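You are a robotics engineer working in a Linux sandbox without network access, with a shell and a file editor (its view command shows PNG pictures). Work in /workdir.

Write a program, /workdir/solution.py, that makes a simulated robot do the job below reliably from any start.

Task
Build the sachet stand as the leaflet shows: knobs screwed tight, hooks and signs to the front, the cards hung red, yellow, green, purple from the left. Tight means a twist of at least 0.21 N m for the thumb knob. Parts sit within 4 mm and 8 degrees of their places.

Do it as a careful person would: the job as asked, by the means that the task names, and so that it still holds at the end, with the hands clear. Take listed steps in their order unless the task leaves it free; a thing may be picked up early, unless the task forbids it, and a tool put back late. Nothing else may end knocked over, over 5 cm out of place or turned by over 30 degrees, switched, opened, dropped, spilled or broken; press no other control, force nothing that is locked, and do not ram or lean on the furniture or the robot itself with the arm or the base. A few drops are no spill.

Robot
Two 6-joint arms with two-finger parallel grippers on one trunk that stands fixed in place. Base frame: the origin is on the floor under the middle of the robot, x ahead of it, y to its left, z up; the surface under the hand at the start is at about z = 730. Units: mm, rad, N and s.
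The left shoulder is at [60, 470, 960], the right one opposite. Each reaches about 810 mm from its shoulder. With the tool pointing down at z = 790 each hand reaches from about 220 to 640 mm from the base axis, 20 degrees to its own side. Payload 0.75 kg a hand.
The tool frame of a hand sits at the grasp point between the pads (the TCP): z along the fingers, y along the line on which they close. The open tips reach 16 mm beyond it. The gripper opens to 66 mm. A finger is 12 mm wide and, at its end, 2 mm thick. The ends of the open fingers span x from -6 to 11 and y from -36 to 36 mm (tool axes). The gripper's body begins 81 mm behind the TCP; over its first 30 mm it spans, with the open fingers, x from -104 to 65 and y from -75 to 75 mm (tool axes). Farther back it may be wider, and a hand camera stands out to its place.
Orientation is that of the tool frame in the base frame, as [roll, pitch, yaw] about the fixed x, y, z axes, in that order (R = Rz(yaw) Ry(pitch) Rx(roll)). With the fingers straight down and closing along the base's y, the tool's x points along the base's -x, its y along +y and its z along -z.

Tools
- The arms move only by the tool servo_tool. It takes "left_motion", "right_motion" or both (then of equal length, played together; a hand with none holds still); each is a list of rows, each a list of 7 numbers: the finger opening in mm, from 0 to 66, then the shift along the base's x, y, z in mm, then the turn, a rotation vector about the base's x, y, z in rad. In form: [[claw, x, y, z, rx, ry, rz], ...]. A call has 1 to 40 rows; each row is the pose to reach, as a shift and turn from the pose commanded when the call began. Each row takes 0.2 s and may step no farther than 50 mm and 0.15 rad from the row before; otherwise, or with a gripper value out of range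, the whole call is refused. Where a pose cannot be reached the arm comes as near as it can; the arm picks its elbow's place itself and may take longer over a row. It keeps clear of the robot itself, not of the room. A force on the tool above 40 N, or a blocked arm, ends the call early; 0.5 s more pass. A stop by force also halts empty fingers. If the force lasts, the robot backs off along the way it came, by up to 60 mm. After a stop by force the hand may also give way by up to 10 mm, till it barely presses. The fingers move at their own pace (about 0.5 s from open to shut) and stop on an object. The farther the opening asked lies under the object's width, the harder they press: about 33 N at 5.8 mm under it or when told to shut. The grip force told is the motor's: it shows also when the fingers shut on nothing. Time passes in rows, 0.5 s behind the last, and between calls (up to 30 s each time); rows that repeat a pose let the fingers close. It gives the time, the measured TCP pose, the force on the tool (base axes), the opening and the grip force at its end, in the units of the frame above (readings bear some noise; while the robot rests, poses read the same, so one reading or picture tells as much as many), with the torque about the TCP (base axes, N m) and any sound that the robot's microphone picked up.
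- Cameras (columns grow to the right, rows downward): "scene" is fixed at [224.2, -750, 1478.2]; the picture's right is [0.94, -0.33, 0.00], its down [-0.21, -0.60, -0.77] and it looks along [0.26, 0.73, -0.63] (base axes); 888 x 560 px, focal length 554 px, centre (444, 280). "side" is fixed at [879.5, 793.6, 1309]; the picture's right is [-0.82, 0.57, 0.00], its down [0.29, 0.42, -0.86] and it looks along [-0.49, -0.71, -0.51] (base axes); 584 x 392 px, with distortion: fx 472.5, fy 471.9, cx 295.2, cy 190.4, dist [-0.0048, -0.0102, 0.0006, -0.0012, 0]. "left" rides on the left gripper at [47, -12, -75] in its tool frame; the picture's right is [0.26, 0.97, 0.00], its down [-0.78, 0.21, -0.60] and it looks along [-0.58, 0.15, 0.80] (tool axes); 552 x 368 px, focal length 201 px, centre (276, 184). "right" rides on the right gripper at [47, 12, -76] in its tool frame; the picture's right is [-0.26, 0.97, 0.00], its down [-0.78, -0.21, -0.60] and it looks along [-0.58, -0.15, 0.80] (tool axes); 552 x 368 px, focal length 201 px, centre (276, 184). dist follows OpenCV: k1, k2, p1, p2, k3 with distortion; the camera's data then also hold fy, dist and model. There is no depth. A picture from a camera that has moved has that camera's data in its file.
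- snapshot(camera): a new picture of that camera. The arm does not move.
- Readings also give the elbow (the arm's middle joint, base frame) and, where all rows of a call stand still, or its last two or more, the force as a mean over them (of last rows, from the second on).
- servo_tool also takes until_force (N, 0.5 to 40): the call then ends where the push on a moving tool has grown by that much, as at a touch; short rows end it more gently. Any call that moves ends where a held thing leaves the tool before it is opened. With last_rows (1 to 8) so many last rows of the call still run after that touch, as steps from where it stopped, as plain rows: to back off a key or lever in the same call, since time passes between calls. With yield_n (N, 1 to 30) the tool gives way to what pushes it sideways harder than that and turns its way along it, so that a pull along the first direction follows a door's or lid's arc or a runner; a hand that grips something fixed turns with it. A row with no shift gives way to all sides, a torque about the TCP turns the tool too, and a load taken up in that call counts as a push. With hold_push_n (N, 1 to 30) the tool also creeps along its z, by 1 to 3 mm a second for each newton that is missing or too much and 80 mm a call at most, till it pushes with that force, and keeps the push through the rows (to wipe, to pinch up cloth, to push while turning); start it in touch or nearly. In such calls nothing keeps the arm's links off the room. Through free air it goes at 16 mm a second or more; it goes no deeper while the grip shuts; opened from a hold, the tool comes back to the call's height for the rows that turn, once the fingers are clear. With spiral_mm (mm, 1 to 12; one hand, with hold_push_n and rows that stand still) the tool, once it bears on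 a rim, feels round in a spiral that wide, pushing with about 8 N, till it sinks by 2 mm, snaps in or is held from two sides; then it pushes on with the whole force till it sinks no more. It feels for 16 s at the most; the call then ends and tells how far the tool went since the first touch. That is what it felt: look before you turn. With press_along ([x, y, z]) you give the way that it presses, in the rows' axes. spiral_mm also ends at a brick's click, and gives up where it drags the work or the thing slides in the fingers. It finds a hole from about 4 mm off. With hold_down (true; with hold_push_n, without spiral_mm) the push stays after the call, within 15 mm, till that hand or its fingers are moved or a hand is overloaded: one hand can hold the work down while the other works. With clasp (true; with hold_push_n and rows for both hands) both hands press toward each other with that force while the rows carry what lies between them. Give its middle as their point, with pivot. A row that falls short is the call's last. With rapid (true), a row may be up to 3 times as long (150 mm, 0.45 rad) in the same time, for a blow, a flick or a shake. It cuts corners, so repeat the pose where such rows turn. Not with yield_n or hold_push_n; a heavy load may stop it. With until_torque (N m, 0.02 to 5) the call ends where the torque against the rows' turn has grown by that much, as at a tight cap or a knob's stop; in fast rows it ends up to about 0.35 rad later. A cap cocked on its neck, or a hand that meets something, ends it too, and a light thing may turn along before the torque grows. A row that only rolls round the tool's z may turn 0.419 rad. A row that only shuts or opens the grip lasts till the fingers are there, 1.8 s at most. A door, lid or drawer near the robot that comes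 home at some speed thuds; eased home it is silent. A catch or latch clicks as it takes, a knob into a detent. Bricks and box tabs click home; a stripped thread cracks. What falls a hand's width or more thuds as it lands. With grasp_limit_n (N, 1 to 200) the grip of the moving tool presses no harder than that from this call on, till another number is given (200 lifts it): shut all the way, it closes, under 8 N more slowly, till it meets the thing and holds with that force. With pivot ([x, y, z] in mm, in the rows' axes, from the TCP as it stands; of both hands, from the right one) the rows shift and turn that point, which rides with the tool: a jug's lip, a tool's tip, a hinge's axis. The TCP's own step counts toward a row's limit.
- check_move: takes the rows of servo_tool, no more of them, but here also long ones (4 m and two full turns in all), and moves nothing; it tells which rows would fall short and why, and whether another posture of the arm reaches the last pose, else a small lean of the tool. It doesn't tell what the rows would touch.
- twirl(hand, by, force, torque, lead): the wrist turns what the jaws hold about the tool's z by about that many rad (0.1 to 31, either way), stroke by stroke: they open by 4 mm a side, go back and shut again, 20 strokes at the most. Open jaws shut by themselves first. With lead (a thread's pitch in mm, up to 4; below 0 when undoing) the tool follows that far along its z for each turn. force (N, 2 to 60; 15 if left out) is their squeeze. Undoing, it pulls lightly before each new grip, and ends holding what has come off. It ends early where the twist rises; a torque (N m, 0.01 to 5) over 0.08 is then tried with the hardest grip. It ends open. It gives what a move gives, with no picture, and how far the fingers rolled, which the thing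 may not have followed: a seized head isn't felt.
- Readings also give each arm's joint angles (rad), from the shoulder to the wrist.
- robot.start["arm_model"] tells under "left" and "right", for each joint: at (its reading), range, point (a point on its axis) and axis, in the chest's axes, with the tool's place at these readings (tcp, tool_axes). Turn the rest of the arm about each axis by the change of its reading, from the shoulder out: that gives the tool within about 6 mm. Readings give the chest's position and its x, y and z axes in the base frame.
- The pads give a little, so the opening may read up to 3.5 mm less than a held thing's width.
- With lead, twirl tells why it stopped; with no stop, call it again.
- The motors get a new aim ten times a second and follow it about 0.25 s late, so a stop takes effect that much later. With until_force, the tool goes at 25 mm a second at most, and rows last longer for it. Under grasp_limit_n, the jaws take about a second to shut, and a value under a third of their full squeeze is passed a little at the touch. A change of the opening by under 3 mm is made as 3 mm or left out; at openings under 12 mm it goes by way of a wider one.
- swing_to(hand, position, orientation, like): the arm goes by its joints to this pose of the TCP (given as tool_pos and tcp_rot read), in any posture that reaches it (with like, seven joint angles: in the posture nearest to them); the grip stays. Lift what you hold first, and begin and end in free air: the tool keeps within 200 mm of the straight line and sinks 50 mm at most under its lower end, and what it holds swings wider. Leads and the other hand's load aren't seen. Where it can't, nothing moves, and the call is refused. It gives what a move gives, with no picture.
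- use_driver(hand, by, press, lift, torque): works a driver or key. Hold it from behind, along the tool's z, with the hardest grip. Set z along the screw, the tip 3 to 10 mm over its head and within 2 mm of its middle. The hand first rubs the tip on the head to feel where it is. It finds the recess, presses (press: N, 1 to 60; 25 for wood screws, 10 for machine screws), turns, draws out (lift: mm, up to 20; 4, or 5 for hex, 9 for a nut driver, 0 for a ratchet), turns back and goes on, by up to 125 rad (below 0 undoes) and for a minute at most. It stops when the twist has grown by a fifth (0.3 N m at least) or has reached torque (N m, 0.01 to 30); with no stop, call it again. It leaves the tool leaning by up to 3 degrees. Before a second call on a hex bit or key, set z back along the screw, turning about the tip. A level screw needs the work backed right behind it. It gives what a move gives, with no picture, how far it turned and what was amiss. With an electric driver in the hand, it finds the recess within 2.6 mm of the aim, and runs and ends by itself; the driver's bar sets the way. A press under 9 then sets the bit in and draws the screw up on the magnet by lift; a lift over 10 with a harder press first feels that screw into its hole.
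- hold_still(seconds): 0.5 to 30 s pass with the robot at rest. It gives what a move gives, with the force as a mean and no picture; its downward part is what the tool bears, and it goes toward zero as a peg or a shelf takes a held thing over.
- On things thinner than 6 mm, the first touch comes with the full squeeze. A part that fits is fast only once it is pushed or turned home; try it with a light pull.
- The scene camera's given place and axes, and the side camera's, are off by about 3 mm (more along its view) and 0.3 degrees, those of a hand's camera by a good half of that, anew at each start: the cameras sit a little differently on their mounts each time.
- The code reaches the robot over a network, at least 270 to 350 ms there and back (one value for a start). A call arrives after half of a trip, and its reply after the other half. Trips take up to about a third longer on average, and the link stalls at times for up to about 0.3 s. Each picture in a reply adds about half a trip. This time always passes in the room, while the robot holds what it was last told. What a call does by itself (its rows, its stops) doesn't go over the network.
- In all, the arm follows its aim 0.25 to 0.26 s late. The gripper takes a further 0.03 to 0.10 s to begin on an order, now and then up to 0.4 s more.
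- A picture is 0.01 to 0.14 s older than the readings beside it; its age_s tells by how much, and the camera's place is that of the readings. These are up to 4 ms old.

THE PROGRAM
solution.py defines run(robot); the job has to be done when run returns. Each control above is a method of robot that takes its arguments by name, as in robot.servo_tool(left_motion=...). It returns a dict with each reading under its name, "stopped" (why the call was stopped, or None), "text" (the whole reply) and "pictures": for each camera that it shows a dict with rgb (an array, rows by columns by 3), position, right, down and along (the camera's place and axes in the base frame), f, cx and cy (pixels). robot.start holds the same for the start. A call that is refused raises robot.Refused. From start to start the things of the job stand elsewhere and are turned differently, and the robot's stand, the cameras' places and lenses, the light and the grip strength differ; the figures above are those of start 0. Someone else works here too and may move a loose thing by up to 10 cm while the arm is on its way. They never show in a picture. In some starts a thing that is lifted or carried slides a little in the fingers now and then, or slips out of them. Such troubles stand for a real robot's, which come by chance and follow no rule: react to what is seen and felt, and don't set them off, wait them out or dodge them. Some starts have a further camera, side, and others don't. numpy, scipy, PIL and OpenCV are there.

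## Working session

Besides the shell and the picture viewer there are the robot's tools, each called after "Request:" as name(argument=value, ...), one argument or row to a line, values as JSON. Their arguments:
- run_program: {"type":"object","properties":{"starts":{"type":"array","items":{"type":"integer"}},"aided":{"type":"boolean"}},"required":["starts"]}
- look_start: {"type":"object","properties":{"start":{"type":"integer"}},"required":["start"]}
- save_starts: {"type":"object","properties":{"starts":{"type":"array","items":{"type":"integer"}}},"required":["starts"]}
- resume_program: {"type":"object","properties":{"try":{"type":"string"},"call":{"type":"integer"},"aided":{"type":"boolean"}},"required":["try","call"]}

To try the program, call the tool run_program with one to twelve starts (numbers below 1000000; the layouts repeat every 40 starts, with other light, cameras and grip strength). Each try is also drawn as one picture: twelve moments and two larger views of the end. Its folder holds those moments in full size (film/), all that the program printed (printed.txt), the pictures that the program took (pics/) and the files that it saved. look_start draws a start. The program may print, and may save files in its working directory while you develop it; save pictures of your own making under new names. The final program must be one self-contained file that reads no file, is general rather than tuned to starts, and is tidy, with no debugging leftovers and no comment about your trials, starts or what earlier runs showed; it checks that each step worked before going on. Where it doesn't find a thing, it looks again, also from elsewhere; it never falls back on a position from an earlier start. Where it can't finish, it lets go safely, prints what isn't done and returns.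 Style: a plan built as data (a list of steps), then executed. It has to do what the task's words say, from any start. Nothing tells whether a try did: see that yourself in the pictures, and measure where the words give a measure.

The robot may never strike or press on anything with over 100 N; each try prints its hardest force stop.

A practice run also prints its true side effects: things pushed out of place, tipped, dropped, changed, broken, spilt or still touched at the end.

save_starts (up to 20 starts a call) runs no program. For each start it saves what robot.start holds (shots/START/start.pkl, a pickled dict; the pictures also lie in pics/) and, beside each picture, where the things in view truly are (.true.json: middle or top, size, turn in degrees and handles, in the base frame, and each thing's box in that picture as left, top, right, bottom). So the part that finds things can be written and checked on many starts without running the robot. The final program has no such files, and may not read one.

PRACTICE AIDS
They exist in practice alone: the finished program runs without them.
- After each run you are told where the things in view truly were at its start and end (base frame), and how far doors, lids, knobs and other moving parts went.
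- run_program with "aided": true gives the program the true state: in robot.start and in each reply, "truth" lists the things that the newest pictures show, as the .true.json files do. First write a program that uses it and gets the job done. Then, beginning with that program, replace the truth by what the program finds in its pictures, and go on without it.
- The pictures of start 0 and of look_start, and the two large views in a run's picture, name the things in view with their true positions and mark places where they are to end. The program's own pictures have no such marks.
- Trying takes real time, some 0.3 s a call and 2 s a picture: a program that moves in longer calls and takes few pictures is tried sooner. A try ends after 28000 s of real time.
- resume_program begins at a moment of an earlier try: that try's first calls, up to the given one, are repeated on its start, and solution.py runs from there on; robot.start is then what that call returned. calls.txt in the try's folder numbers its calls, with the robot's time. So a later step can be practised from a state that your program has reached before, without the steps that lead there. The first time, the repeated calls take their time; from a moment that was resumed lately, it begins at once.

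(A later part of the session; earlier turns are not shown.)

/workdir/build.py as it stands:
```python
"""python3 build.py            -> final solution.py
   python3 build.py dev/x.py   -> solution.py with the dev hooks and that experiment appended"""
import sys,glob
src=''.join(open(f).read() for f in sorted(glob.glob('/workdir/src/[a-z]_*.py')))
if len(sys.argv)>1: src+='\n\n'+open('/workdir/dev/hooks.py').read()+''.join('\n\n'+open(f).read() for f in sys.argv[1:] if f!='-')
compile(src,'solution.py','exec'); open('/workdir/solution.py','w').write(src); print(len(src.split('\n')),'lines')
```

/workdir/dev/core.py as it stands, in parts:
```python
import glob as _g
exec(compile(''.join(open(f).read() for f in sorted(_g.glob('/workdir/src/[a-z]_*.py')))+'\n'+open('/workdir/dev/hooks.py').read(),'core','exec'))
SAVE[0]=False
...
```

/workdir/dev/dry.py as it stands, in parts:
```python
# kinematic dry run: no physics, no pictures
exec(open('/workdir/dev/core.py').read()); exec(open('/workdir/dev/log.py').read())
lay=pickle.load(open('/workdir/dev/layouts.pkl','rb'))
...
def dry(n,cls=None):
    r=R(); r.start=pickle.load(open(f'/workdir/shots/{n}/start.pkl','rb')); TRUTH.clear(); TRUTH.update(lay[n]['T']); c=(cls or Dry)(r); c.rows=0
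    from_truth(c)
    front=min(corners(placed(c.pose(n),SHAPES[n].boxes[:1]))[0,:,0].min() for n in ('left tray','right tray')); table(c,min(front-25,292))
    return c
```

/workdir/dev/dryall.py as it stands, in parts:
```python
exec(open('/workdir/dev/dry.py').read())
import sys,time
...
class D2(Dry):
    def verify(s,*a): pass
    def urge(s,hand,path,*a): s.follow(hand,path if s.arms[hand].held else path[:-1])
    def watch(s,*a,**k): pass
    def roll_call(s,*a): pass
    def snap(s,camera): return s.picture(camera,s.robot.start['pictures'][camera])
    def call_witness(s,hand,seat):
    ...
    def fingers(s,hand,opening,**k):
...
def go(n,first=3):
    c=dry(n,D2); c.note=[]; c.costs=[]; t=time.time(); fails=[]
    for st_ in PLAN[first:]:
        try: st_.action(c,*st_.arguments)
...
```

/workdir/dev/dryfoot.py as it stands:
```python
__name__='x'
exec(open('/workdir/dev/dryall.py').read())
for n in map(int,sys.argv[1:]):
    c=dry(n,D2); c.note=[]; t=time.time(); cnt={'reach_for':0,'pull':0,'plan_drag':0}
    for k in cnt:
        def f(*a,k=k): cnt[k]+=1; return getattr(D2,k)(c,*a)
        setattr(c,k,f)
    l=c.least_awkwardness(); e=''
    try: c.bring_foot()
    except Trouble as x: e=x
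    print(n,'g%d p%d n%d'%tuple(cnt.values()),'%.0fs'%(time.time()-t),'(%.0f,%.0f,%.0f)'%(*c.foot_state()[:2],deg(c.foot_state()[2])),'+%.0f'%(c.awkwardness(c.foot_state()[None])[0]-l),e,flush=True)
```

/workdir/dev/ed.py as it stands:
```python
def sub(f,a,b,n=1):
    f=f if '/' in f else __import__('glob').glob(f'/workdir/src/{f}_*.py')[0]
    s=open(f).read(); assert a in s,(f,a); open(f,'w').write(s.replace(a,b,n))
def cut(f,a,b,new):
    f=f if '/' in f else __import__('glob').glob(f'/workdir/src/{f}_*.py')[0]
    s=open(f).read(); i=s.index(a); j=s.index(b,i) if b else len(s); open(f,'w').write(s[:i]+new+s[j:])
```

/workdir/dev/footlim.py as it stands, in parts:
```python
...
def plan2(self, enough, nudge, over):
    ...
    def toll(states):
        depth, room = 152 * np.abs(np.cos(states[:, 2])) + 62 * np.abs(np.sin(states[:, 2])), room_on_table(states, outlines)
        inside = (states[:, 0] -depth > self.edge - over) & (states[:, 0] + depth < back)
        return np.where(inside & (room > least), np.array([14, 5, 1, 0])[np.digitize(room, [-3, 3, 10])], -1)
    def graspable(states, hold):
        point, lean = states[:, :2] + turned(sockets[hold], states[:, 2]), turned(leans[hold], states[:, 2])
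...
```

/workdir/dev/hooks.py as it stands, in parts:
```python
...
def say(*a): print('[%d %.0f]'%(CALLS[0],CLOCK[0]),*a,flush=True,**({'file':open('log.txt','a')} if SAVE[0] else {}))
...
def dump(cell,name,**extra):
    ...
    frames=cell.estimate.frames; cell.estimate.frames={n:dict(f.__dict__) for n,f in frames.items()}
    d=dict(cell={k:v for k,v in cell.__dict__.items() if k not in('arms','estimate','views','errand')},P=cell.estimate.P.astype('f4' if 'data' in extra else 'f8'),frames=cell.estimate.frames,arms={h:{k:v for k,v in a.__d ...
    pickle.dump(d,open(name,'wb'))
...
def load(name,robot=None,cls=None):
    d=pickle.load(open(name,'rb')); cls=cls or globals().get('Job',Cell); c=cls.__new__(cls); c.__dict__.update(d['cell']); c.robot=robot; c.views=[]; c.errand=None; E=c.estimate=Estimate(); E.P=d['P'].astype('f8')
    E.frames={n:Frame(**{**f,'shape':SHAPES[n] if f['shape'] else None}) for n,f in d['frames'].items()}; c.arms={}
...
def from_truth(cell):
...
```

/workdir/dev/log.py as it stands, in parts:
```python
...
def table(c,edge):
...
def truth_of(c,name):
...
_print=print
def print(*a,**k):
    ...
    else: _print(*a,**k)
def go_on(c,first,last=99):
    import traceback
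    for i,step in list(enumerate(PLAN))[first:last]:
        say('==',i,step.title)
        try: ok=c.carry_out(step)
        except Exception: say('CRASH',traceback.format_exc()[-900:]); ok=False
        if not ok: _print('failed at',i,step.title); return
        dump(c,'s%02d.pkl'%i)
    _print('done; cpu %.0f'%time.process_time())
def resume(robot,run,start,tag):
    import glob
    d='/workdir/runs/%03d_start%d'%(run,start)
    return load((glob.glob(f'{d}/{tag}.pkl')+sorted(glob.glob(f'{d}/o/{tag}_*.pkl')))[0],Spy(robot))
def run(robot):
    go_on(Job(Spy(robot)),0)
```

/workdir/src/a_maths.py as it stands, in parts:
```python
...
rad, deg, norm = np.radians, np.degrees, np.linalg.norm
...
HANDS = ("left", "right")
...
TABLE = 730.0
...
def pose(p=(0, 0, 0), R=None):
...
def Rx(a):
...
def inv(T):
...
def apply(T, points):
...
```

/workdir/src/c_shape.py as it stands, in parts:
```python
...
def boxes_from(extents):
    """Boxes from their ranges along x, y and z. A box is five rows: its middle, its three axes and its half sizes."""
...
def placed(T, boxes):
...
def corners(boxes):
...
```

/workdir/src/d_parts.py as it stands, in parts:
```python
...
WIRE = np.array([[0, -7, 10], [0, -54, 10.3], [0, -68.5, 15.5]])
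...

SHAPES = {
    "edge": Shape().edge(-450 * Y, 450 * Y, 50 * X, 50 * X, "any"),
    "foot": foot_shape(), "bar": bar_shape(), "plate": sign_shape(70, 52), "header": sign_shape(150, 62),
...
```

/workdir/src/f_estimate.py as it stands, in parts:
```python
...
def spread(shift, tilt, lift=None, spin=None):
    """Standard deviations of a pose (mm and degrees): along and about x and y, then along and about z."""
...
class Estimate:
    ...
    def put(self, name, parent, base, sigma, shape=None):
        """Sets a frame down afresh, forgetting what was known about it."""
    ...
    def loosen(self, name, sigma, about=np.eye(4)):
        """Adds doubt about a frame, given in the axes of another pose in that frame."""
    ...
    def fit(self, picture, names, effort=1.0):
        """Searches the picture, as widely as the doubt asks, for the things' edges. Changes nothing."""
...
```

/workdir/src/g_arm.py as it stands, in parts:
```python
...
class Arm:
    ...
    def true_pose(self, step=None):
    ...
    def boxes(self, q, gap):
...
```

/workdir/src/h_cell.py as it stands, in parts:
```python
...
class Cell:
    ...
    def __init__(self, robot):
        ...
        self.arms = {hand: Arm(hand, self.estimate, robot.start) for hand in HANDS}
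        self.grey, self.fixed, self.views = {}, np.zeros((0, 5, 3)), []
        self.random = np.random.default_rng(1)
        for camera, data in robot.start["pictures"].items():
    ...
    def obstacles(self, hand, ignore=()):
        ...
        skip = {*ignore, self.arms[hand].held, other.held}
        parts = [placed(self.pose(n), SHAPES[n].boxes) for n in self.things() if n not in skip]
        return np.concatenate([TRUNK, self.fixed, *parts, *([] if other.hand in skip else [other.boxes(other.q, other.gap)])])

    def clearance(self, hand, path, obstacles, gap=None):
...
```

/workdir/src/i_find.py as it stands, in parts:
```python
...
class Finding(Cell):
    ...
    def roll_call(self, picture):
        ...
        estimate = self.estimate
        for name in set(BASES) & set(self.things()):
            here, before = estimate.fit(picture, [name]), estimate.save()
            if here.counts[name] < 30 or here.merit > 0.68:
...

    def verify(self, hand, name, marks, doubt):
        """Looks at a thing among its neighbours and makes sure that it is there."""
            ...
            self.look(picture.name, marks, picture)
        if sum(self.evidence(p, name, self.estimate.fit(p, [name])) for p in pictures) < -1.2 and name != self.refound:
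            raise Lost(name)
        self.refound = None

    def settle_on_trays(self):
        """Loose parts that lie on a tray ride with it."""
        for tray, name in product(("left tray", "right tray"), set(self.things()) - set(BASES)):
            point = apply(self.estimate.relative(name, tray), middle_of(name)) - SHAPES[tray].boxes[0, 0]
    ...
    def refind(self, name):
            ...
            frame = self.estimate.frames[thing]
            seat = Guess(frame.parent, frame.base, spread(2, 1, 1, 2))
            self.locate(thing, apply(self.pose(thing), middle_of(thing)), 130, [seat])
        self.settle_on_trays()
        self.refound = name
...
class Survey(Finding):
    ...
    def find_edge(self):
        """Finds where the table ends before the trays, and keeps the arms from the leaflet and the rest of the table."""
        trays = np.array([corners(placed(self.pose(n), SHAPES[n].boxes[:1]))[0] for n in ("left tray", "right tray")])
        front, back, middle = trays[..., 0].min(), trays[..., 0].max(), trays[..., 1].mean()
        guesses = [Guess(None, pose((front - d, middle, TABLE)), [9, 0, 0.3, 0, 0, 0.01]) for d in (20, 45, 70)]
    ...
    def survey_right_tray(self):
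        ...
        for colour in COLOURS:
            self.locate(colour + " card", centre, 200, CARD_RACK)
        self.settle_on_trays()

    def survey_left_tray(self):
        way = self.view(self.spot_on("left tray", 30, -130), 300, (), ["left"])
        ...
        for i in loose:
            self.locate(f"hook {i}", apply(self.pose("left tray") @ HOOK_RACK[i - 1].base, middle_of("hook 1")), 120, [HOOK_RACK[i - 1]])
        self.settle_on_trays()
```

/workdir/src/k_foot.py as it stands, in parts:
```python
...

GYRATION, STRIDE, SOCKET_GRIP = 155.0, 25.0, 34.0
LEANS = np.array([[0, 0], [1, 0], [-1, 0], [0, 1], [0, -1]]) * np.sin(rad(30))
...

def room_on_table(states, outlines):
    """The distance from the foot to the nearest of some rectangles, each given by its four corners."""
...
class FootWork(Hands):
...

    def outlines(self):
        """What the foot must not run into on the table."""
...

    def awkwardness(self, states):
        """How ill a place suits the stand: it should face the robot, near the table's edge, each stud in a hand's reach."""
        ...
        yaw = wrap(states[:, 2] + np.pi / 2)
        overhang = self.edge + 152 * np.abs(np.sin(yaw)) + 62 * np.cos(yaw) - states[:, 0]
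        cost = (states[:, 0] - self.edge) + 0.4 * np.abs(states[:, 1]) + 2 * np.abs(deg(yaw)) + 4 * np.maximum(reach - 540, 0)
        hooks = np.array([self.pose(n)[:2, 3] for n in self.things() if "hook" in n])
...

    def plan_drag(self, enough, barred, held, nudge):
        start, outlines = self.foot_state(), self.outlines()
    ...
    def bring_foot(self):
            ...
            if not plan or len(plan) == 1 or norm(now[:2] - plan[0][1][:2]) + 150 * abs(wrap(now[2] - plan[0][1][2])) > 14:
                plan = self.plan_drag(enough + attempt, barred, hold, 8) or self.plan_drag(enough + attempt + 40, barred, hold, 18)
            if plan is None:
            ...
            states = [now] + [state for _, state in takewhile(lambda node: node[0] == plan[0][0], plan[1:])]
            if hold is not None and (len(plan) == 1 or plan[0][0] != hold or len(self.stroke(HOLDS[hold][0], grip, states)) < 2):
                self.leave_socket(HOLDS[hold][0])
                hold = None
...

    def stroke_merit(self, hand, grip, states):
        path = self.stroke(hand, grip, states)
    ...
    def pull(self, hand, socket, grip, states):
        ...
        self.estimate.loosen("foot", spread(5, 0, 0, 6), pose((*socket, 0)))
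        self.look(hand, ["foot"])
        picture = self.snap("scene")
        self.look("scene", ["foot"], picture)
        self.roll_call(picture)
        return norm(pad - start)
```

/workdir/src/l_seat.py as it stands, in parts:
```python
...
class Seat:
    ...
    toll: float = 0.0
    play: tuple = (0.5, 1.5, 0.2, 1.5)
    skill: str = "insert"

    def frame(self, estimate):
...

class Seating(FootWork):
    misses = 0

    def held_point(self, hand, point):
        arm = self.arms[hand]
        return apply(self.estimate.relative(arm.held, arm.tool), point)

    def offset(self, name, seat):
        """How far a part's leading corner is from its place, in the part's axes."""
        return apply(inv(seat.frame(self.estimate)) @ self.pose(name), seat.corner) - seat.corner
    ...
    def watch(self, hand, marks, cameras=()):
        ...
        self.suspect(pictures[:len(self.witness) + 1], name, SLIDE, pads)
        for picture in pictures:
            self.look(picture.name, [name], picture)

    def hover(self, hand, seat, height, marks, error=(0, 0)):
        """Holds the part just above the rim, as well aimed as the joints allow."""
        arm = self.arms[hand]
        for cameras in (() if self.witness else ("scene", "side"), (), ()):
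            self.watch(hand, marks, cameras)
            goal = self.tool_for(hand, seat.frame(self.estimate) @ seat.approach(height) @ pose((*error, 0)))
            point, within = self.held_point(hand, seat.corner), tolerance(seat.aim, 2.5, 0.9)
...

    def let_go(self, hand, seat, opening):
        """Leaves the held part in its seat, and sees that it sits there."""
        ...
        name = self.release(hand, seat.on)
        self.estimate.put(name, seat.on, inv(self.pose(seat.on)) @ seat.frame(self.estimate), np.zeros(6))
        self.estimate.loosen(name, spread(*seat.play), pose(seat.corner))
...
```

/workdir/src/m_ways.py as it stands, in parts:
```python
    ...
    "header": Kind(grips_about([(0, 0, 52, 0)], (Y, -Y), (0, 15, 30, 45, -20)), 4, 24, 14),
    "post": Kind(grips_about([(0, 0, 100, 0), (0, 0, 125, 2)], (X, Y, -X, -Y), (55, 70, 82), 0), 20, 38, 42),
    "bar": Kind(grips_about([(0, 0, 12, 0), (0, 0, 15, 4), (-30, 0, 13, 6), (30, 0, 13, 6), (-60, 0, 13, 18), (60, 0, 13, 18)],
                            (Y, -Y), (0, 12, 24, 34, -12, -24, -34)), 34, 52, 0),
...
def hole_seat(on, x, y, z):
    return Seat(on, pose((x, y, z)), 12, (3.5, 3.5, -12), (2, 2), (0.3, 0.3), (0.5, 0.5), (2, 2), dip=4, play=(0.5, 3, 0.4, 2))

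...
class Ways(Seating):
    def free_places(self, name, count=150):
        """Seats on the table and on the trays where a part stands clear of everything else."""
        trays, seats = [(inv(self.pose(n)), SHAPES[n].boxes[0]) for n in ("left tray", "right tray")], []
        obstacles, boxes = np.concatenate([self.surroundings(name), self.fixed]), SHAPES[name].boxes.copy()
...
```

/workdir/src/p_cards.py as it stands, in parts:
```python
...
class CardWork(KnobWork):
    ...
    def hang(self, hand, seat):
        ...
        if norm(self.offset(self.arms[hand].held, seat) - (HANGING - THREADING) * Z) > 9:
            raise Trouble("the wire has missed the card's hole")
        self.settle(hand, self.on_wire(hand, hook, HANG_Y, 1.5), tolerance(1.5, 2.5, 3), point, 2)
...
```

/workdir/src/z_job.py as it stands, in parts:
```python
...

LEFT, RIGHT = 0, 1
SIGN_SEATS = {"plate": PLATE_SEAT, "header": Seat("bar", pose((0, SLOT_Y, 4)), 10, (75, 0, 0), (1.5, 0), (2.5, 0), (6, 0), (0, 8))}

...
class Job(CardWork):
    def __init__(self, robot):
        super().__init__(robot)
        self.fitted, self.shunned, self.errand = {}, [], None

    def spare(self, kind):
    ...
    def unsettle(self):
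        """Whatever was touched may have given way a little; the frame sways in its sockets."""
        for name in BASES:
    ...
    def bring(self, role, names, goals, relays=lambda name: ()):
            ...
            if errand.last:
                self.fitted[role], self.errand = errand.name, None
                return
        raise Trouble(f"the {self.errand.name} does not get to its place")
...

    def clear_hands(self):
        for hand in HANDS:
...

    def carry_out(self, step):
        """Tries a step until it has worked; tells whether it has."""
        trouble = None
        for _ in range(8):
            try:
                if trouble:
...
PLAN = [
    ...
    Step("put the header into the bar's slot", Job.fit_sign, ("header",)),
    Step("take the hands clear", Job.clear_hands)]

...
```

```bash
cd /workdir; cp -r src dev/src_ctx7; python3 - <<'E'
exec(open('dev/ed.py').read())
# 1. racks that have not been surveyed count as full
sub('d','''SHAPES = {
''','''TRAYS = ("left tray", "right tray")
FULL_RACKS = {"left tray": boxes_from([((-50, 50), (-15, 15), (0, 236))]), "right tray": boxes_from([((-120, 120), (120, 130), (0, 160))])}
SHAPES = {
''')
sub('h','''        self.grey, self.fixed, self.views = {}, np.zeros((0, 5, 3)), []
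''','''        self.grey, self.fixed, self.views, self.unsurveyed = {}, np.zeros((0, 5, 3)), [], set(TRAYS)
''')
sub('h','''        parts = [placed(self.pose(n), SHAPES[n].boxes) for n in self.things() if n not in skip]
''','''        parts = [placed(self.pose(n), SHAPES[n].boxes) for n in self.things() if n not in skip]
        parts += [placed(self.pose(n), FULL_RACKS[n]) for n in self.things() if n in self.unsurveyed]
''')
sub('i','''            self.locate(colour + " card", centre, 200, CARD_RACK)
        self.settle_on_trays()
''','''            self.locate(colour + " card", centre, 200, CARD_RACK)
        self.unsurveyed.discard("right tray")
        self.settle_on_trays()
''')
sub('i','''120, [HOOK_RACK[i - 1]])
        self.settle_on_trays()
''','''120, [HOOK_RACK[i - 1]])
        self.unsurveyed.discard("left tray")
        self.settle_on_trays()
''')
sub('i','product(("left tray", "right tray"), set','product(TRAYS, set')
sub('i','for n in ("left tray", "right tray")])\n        front','for n in TRAYS])\n        front')
sub('m','for n in ("left tray", "right tray")], []','for n in TRAYS], []')
# 2. refinding
sub('i','''        for name in set(BASES) & set(self.things()):
            here''','''        for name in sorted(set(BASES) & set(self.things()) - {self.refound}):
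            here''')
sub('i','''            seat = Guess(frame.parent, frame.base, spread(2, 1, 1, 2))
            self.locate(thing, apply(self.pose(thing), middle_of(thing)), 130, [seat])
''','''            seat = Guess(frame.parent, frame.base, spread(12, 0.05, 0.1, 4) if thing in BASES else spread(2, 1, 1, 2))
            self.locate(thing, apply(self.pose(thing), middle_of(thing)), 150, [seat])
''')
# 3. the foot
sub('k','GYRATION, STRIDE, SOCKET_GRIP = 155.0, 25.0, 34.0','GYRATION, STRIDE, SOCKET_GRIP = 155.0, 25.0, 30.0')
cut('k','    def outlines(self):','    def awkwardness','''    def outline(self, name):
        return corners(placed(self.pose(name), SHAPES[name].boxes[:1]))[0, [0, 4, 6, 2], :2]

    def outlines(self):
        """What the foot must not run into on the table."""
        return [self.outline(n) for n in self.things() if n != "foot" and self.estimate.frames[n].parent is None]

''')
sub('k','''def room_on_table(''','''def half_depth(states):
    """How far the foot reaches from its middle along the base's x."""
    return 152 * np.abs(np.cos(states[..., 2])) + 62 * np.abs(np.sin(states[..., 2]))


def room_on_table(''')
sub('k','''        overhang = self.edge + 152 * np.abs(np.sin(yaw)) + 62 * np.cos(yaw) - states[:, 0]
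''','''        overhang = self.edge + half_depth(states) - states[:, 0]
''')
cut('k','    def plan_drag(','        tall = ','''    def plan_drag(self, enough, barred, held, nudge, overhang):
        """The foot may nudge a tray a little, and hang over the table's edge a little: any farther and it catches there."""
        start, outlines = self.foot_state(), self.outlines()
        least = min(-nudge, room_on_table(start[None], outlines)[0] - 0.5)
        front = min(start[0] - half_depth(start) - 1, self.edge - overhang)
        back = max(start[0] + half_depth(start) + 1, self.fixed[1, 0, 0] - self.fixed[1, 4, 0] - 10)
''')
cut('k','            depth, room = 152','        def graspable','''            depth, room = half_depth(states), room_on_table(states, outlines)
            tolls = np.array([14, 5, 1, 0])[np.digitize(room, [-3, 3, 10])] + np.digitize(self.edge + depth - states[:, 0], [10, 20, 30])
            return np.where((states[:, 0] - depth > front) & (states[:, 0] + depth < back) & (room > least), tolls, -1)

''')
sub('k','self.plan_drag(enough + attempt, barred, hold, 8) or self.plan_drag(enough + attempt + 40, barred, hold, 18)','(self.plan_drag(enough + attempt, barred, hold, 8, 30)\n                        or self.plan_drag(enough + attempt + 40, barred, hold, 18, 45))')
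sub('k','''            if hold is not None and (len(plan) == 1 or plan[0][0] != hold or len(self.stroke(HOLDS[hold][0], grip, states)) < 2):
''','''            if hold is not None and (len(plan) == 1 or plan[0][0] != hold or not self.holds_on(HOLDS[hold][0], grip, states)):
''')
sub('k','''    def stroke_merit(''','''    def holds_on(self, hand, grip, states):
        """Tells whether the fingers are still low enough on the socket, and the arm can go on."""
        height = apply(self.arms[hand].true_pose(), PAD)[2] - TABLE
        return height < SOCKET_GRIP + 13 and len(self.stroke(hand, grip, states)) > 1

    def stroke_merit(''')
cut('k','        self.look(hand, ["foot"])\n        picture','        return norm(pad - start)','''        brushed = [tray for tray in TRAYS if room_on_table(np.array(states), [self.outline(tray)]).min() < 12]
        for tray in brushed:
            self.estimate.loosen(tray, spread(5, 0, 0, 2))
        if not 27 < arm.gap < 36:
            raise Lost("foot", "slipped out of the fingers")
        self.look(hand, ["foot", *brushed])
        picture = self.snap("scene")
        self.look("scene", ["foot", *brushed], picture)
        self.roll_call(picture)
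''')
# 4. seated parts
sub('l','''    play: tuple = (0.5, 1.5, 0.2, 1.5)
''','''    play: tuple = (0.5, 1.5, 0.2, 1.5)
    droop: float = 0.0
''')
sub('l','''class Seating(FootWork):
    misses = 0
''','''class Seating(FootWork):
    misses = 0

    def presume(self, name, seat):
        """Takes a part to rest in its seat, with no more doubt than its play there."""
        T = inv(self.pose(seat.on)) @ seat.frame(self.estimate) @ pose(R=Rx(rad(seat.droop)))
        self.estimate.put(name, seat.on, T, np.zeros(6))
        self.estimate.loosen(name, spread(*seat.play), pose(seat.corner))
''')
cut('l','        self.estimate.put(name, seat.on, inv(self.pose(seat.on)) @ seat.frame',None,'''        self.presume(name, seat)
        self.back_off(hand)
        pictures = self.verify(hand, name, self.near(name, 200), spread(4, 5))
        self.witness, self.misses = (), 0
        if np.any(np.abs(self.offset(name, seat)) > 3.5 + 2 * spread(*seat.play)[:3]):
            raise Trouble(f"the {name} does not sit in its place")
        self.presume(name, seat)
        for picture in pictures:
            self.look(picture.name, [name], picture)
''')
sub('i','''            raise Lost(name)
        self.refound = None
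''','''            raise Lost(name)
        self.refound = None
        return pictures
''')
sub('l','''        for picture in pictures:
            self.look(picture.name, [name], picture)

    def hover''','''        for picture in pictures:
            self.look(picture.name, [name], picture)
        return pictures

    def hover''')
sub('m','dip=4, play=(0.5, 3, 0.4, 2))','dip=4,\n                play=(0.4, 1.4, 0.4, 1.5), droop=2.7)')
cut('p','''        self.watch(hand, marks, cameras)
        if norm(self.offset''','            raise Trouble("the wire','''        fits = [self.estimate.fit(picture, [hook]) for picture in self.watch(hand, marks, cameras)]
        undisturbed = np.average([fit.share for fit in fits], weights=[fit.counts[hook] + 0.01 for fit in fits]) > 0.44
        if not undisturbed or norm(self.offset(self.arms[hand].held, seat) - (HANGING - THREADING) * Z) > 9:
''')
sub('z','''        self.fitted, self.shunned, self.errand = {}, [], None
''','''        self.fitted, self.seats, self.shunned, self.errand = {}, {}, [], None
''')
sub('z','''the frame sways in its sockets."""''','''the frame sways in its sockets and the hooks rock in their holes."""
        for name, seat in self.seats.items():
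            if kind_of(name) == "hook":
                self.presume(name, seat)''')
sub('z','''                self.fitted[role], self.errand = errand.name, None
''','''                self.fitted[role], self.seats[errand.name], self.errand = errand.name, errand.seat, None
''')
sub('z','for _ in range(8):\n            try','for _ in range(ATTEMPTS):\n            try')
sub('z','LEFT, RIGHT = 0, 1\n','LEFT, RIGHT, ATTEMPTS = 0, 1, 12\n')
E
grep -n "def withdraw" -A16 src/z_job.py | head -5
```

```text
118:    def withdraw(self, hand):
119-        """Takes the strain off a hand and draws it back from whatever it is near."""
120-        arm = self.arms[hand]
121-        self.rest(hand)
122-        if not arm.held and arm.opening == 0:
```

```bash
cd /workdir; python3 - <<'E'
exec(open('dev/ed.py').read())
sub('l','''    def let_go(self''','''    def sits(self, name, seat):
        return bool(np.all(np.abs(self.offset(name, seat)) < 3.5 + 2 * spread(*seat.play)[:3]))

    def let_go(self''')
sub('l','if np.any(np.abs(self.offset(name, seat)) > 3.5 + 2 * spread(*seat.play)[:3]):','if not self.sits(name, seat):')
sub('m','''(55, 70, 82), 0), 20, 38, 42),''','''(55, 70, 82), 0)
                 + grips_about([(0, 0, 100, 12)], (X, Y, -X, -Y), (55, 70, 85), 0, short=5), 20, 38, 42),''')
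sub('m','(0, 0, 15, 4), (-30','(0, 0, 15, 4), (0, 0, 18.5, 25), (-30')
sub('z','''        self.fitted, self.seats, self.shunned, self.errand = {}, {}, [], None
''','''        self.fitted, self.seats, self.shunned, self.errand = {}, {}, [], None
        self.step, self.placed_by, self.again = None, {}, []
''')
sub('z','''self.errand = errand.name, errand.seat, None
''','''self.errand = errand.name, errand.seat, None
                self.placed_by[errand.name] = self.step
''')
sub('z','''    def clear_hands(self):''','''    def inspect(self):
        """Looks the stand over. For a part that has left its seat, the step that put it there is to be done again."""
        self.unsettle()
        self.look_afresh()
        middle = apply(self.pose("bar"), (0, -20, -40))
        self.view(middle, 300, [self.view(middle, 300, (), HANDS, X - Z)], HANDS, X - Z)
        loose = [name for name in self.seats if kind_of(name) in ("plate", "hook", "card", "header")]
        for name in [name for name in loose if self.borne_out(name, self.views[-2:]) < -1.5]:
            self.refind(name)
            if not self.sits(name, self.seats[name]):
                self.fitted = {role: other for role, other in self.fitted.items() if other != name}
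                self.again.append(self.placed_by[name])
                del self.seats[name]

    def clear_hands(self):''')
sub('z','''    def carry_out(self, step):
        """Tries a step until it has worked; tells whether it has."""
        trouble = None
''','''    def put_aside(self, hand):
        """Sets the held part down on the free place that suits the arm best."""
        name, obstacles = self.arms[hand].held, self.obstacles(hand)
        opening = KINDS[kind_of(name)].opening
        self.set_down(hand, min(self.free_places(name), key=lambda seat: self.strain(
            hand, self.tool_for(hand, seat.frame(self.estimate)), opening, obstacles)))
        self.fingers(hand, opening)
        self.release(hand, None)
        self.back_off(hand)

    def stand_down(self):
        """Lets go and takes the hands clear, as far as that can be done."""
        for action, hand in product((self.withdraw, self.put_aside, self.park), HANDS):
            if action != self.put_aside or self.arms[hand].held:
                with suppress(Trouble, self.robot.Refused):
                    action(hand)

    def carry_out(self, step):
        """Tries a step until it has worked; tells whether it has."""
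        self.step, trouble = step, None
''')
sub('z','''    Step("take the hands clear"''','''    Step("look the stand over", Job.inspect),
    Step("take the hands clear"''')
cut('z','def run(robot):',None,'''def run(robot):
    job, steps = Job(robot), list(PLAN)
    while steps and job.carry_out(steps[0]):
        steps, job.again = sorted(job.again, key=PLAN.index) + steps[1:], []
    if steps:
        job.stand_down()
        print("Not done:", "; ".join(step.title for step in steps))
    else:
        print("The stand is built.")
''')
sub('i','''    def verify(self, hand''','''    def borne_out(self, name, pictures):
        return sum(self.evidence(picture, name, self.estimate.fit(picture, [name])) for picture in pictures)

    def verify(self, hand''')
sub('i','sum(self.evidence(p, name, self.estimate.fit(p, [name])) for p in pictures) < -1.2','self.borne_out(name, pictures) < -1.2')
cut('dev/log.py','def go_on(c','def resume(','''def go_on(c,first,last=99):
    import traceback
    steps=list(PLAN[first:last])
    while steps:
        step=steps[0]; i=PLAN.index(step); say('==',i,step.title)
        try: ok=c.carry_out(step)
        except Exception: say('CRASH',traceback.format_exc()[-900:]); ok=False
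        if not ok: _print('failed at',i,step.title); c.stand_down(); return
        steps,c.again=sorted(c.again,key=PLAN.index)+steps[1:],[]
        dump(c,'s%02d.pkl'%i)
    _print('done; cpu %.0f'%time.process_time())
_bo=Job.borne_out
def bo_(s,name,pics):
    LAST['ev']=r=_bo(s,name,pics)
    if s.step and s.step.action==Job.inspect: say('  inspect',name,'%.1f'%r,truth_of(s,name).split('truth')[-1])
    return r
Job.borne_out=bo_
''')
sub('dev/hooks.py',"not in('arms','estimate','views','errand')}","not in('arms','estimate','views','errand','step','placed_by','again','seats')},seats={n:(type(v).__name__,dict(v.__dict__)) for n,v in cell.__dict__.get('seats',{}).items()}")
sub('dev/hooks.py',"c.views=[]; c.errand=None;","c.views=[]; c.errand=None; c.step=None; c.placed_by={}; c.again=[]; c.__dict__.setdefault('unsurveyed',set()); c.seats={n:globals()[k](**v) for n,(k,v) in d.get('seats',{}).items()};")
sub('dev/dry.py',"    from_truth(c)\n","    from_truth(c); c.unsurveyed=set()\n")
sub('dev/dryall.py',"    def verify(s,*a): pass","    def verify(s,*a): return []\n    def inspect(s): pass")
sub('dev/dryall.py',"for st_ in PLAN[first:]:","for st_ in PLAN[first:-2]:")
sub('dev/dryall.py',"    def watch(s,*a,**k): pass","    def watch(s,*a,**k): return []\n    def hang(s,hand,seat):\n        s.travel(hand,s.on_wire(hand,seat.on,WIRE[2,1]-28)); s.call_witness(hand,seat); s.slide(hand,s.on_wire(hand,seat.on,HANG_Y,1.5))")
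E
(timeout 570 python3 dev/dryfoot.py $(seq 0 19) > v/f1.txt 2>&1 &  timeout 570 python3 dev/dryfoot.py $(seq 20 39) > v/f2.txt 2>&1; wait); cat v/f1.txt v/f2.txt | paste - - | column -t -s$'\t'
```

```text
bash: column: command not found
```

```bash
cd /workdir; cat v/f1.txt v/f2.txt | paste - - 
```

```text
0 g5 p7 n2 1s (297,-26,-90) +25 	1 g4 p5 n3 1s (349,2,-89) +10 
2 g3 p6 n3 1s (334,-46,-87) +18 	3 g2 p4 n2 0s (301,-29,-90) +21 
4 g2 p4 n2 1s (360,-186,-91) +11 	5 g2 p4 n2 0s (310,-152,-88) +12 
6 g6 p14 n2 1s (355,24,-91) +17 	7 g4 p6 n2 1s (349,-3,-89) +21 
8 g3 p7 n3 1s (321,-85,-93) +20 	9 g4 p11 n2 1s (324,-118,-90) +9 
10 g3 p7 n6 1s (312,-32,-92) +31 	11 g2 p5 n2 0s (282,-60,-90) +1 
12 g5 p9 n4 1s (329,-50,-86) +20 	13 g11 p12 n6 2s (319,-46,-91) +22 
14 g4 p7 n2 1s (302,-21,-89) +12 	15 g8 p9 n9 2s (307,-107,-92) +17 
16 g4 p7 n2 1s (358,-45,-90) +4 	17 g7 p11 n6 1s (335,-18,-95) +33 
18 g6 p12 n4 1s (355,-70,-91) +10 	19 g2 p7 n2 1s (353,-58,-89) +18 
20 g6 p12 n6 1s (308,30,-91) +24 	21 g2 p3 n2 0s (337,-56,-89) +12 
22 g4 p9 n2 1s (357,42,-91) +14 	23 g4 p10 n2 1s (356,-68,-90) +3 
24 g1 p1 n2 0s (280,-114,-91) +-0 	25 g1 p2 n2 0s (341,-6,-90) +14 
26 g5 p11 n2 1s (290,10,-96) +22 	27 g7 p11 n5 1s (367,-54,-88) +16 
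28 g5 p8 n3 2s (353,-42,-91) +14 	29 g2 p3 n2 0s (293,1,-91) +13 
30 g7 p17 n2 2s (344,-11,-89) +22 	31 g4 p13 n2 1s (361,-7,-90) +9 
32 g6 p11 n6 1s (357,-170,-91) +21 	33 g5 p8 n2 1s (313,28,-90) +14 
34 g4 p7 n2 1s (359,-15,-89) +7 	35 g10 p14 n6 1s (372,-48,-90) +23 
36 g1 p3 n2 0s (335,-24,-88) +18 	37 g6 p13 n3 1s (368,-18,-86) +27 
38 g1 p2 n2 0s (351,-78,-92) +23 	39 g6 p6 n4 1s (312,34,-93) +19 
```

```bash
cd /workdir; python3 build.py dev/log.py && timeout 200 python3 dev/dryall.py -v 36 2>&1 | tail -3 | cut -c1-400; (nohup python3 dev/dryall.py $(seq 0 39) > v/dry.txt 2>&1 &)
```

```text
2902 lines
36 28s foot(335,-24,-88) plaR0(0) p1L55(2) p2L55(0) barL34(16) k2L18(14) k2R18(1) screwR k1L0(2) screwL h2L42(19) h2R30(4) h1L42(11) h3L42(5) h4L15(8) redR20(3) yelR20(3) greR20(3) purR0(0) heaR15(1)  
```

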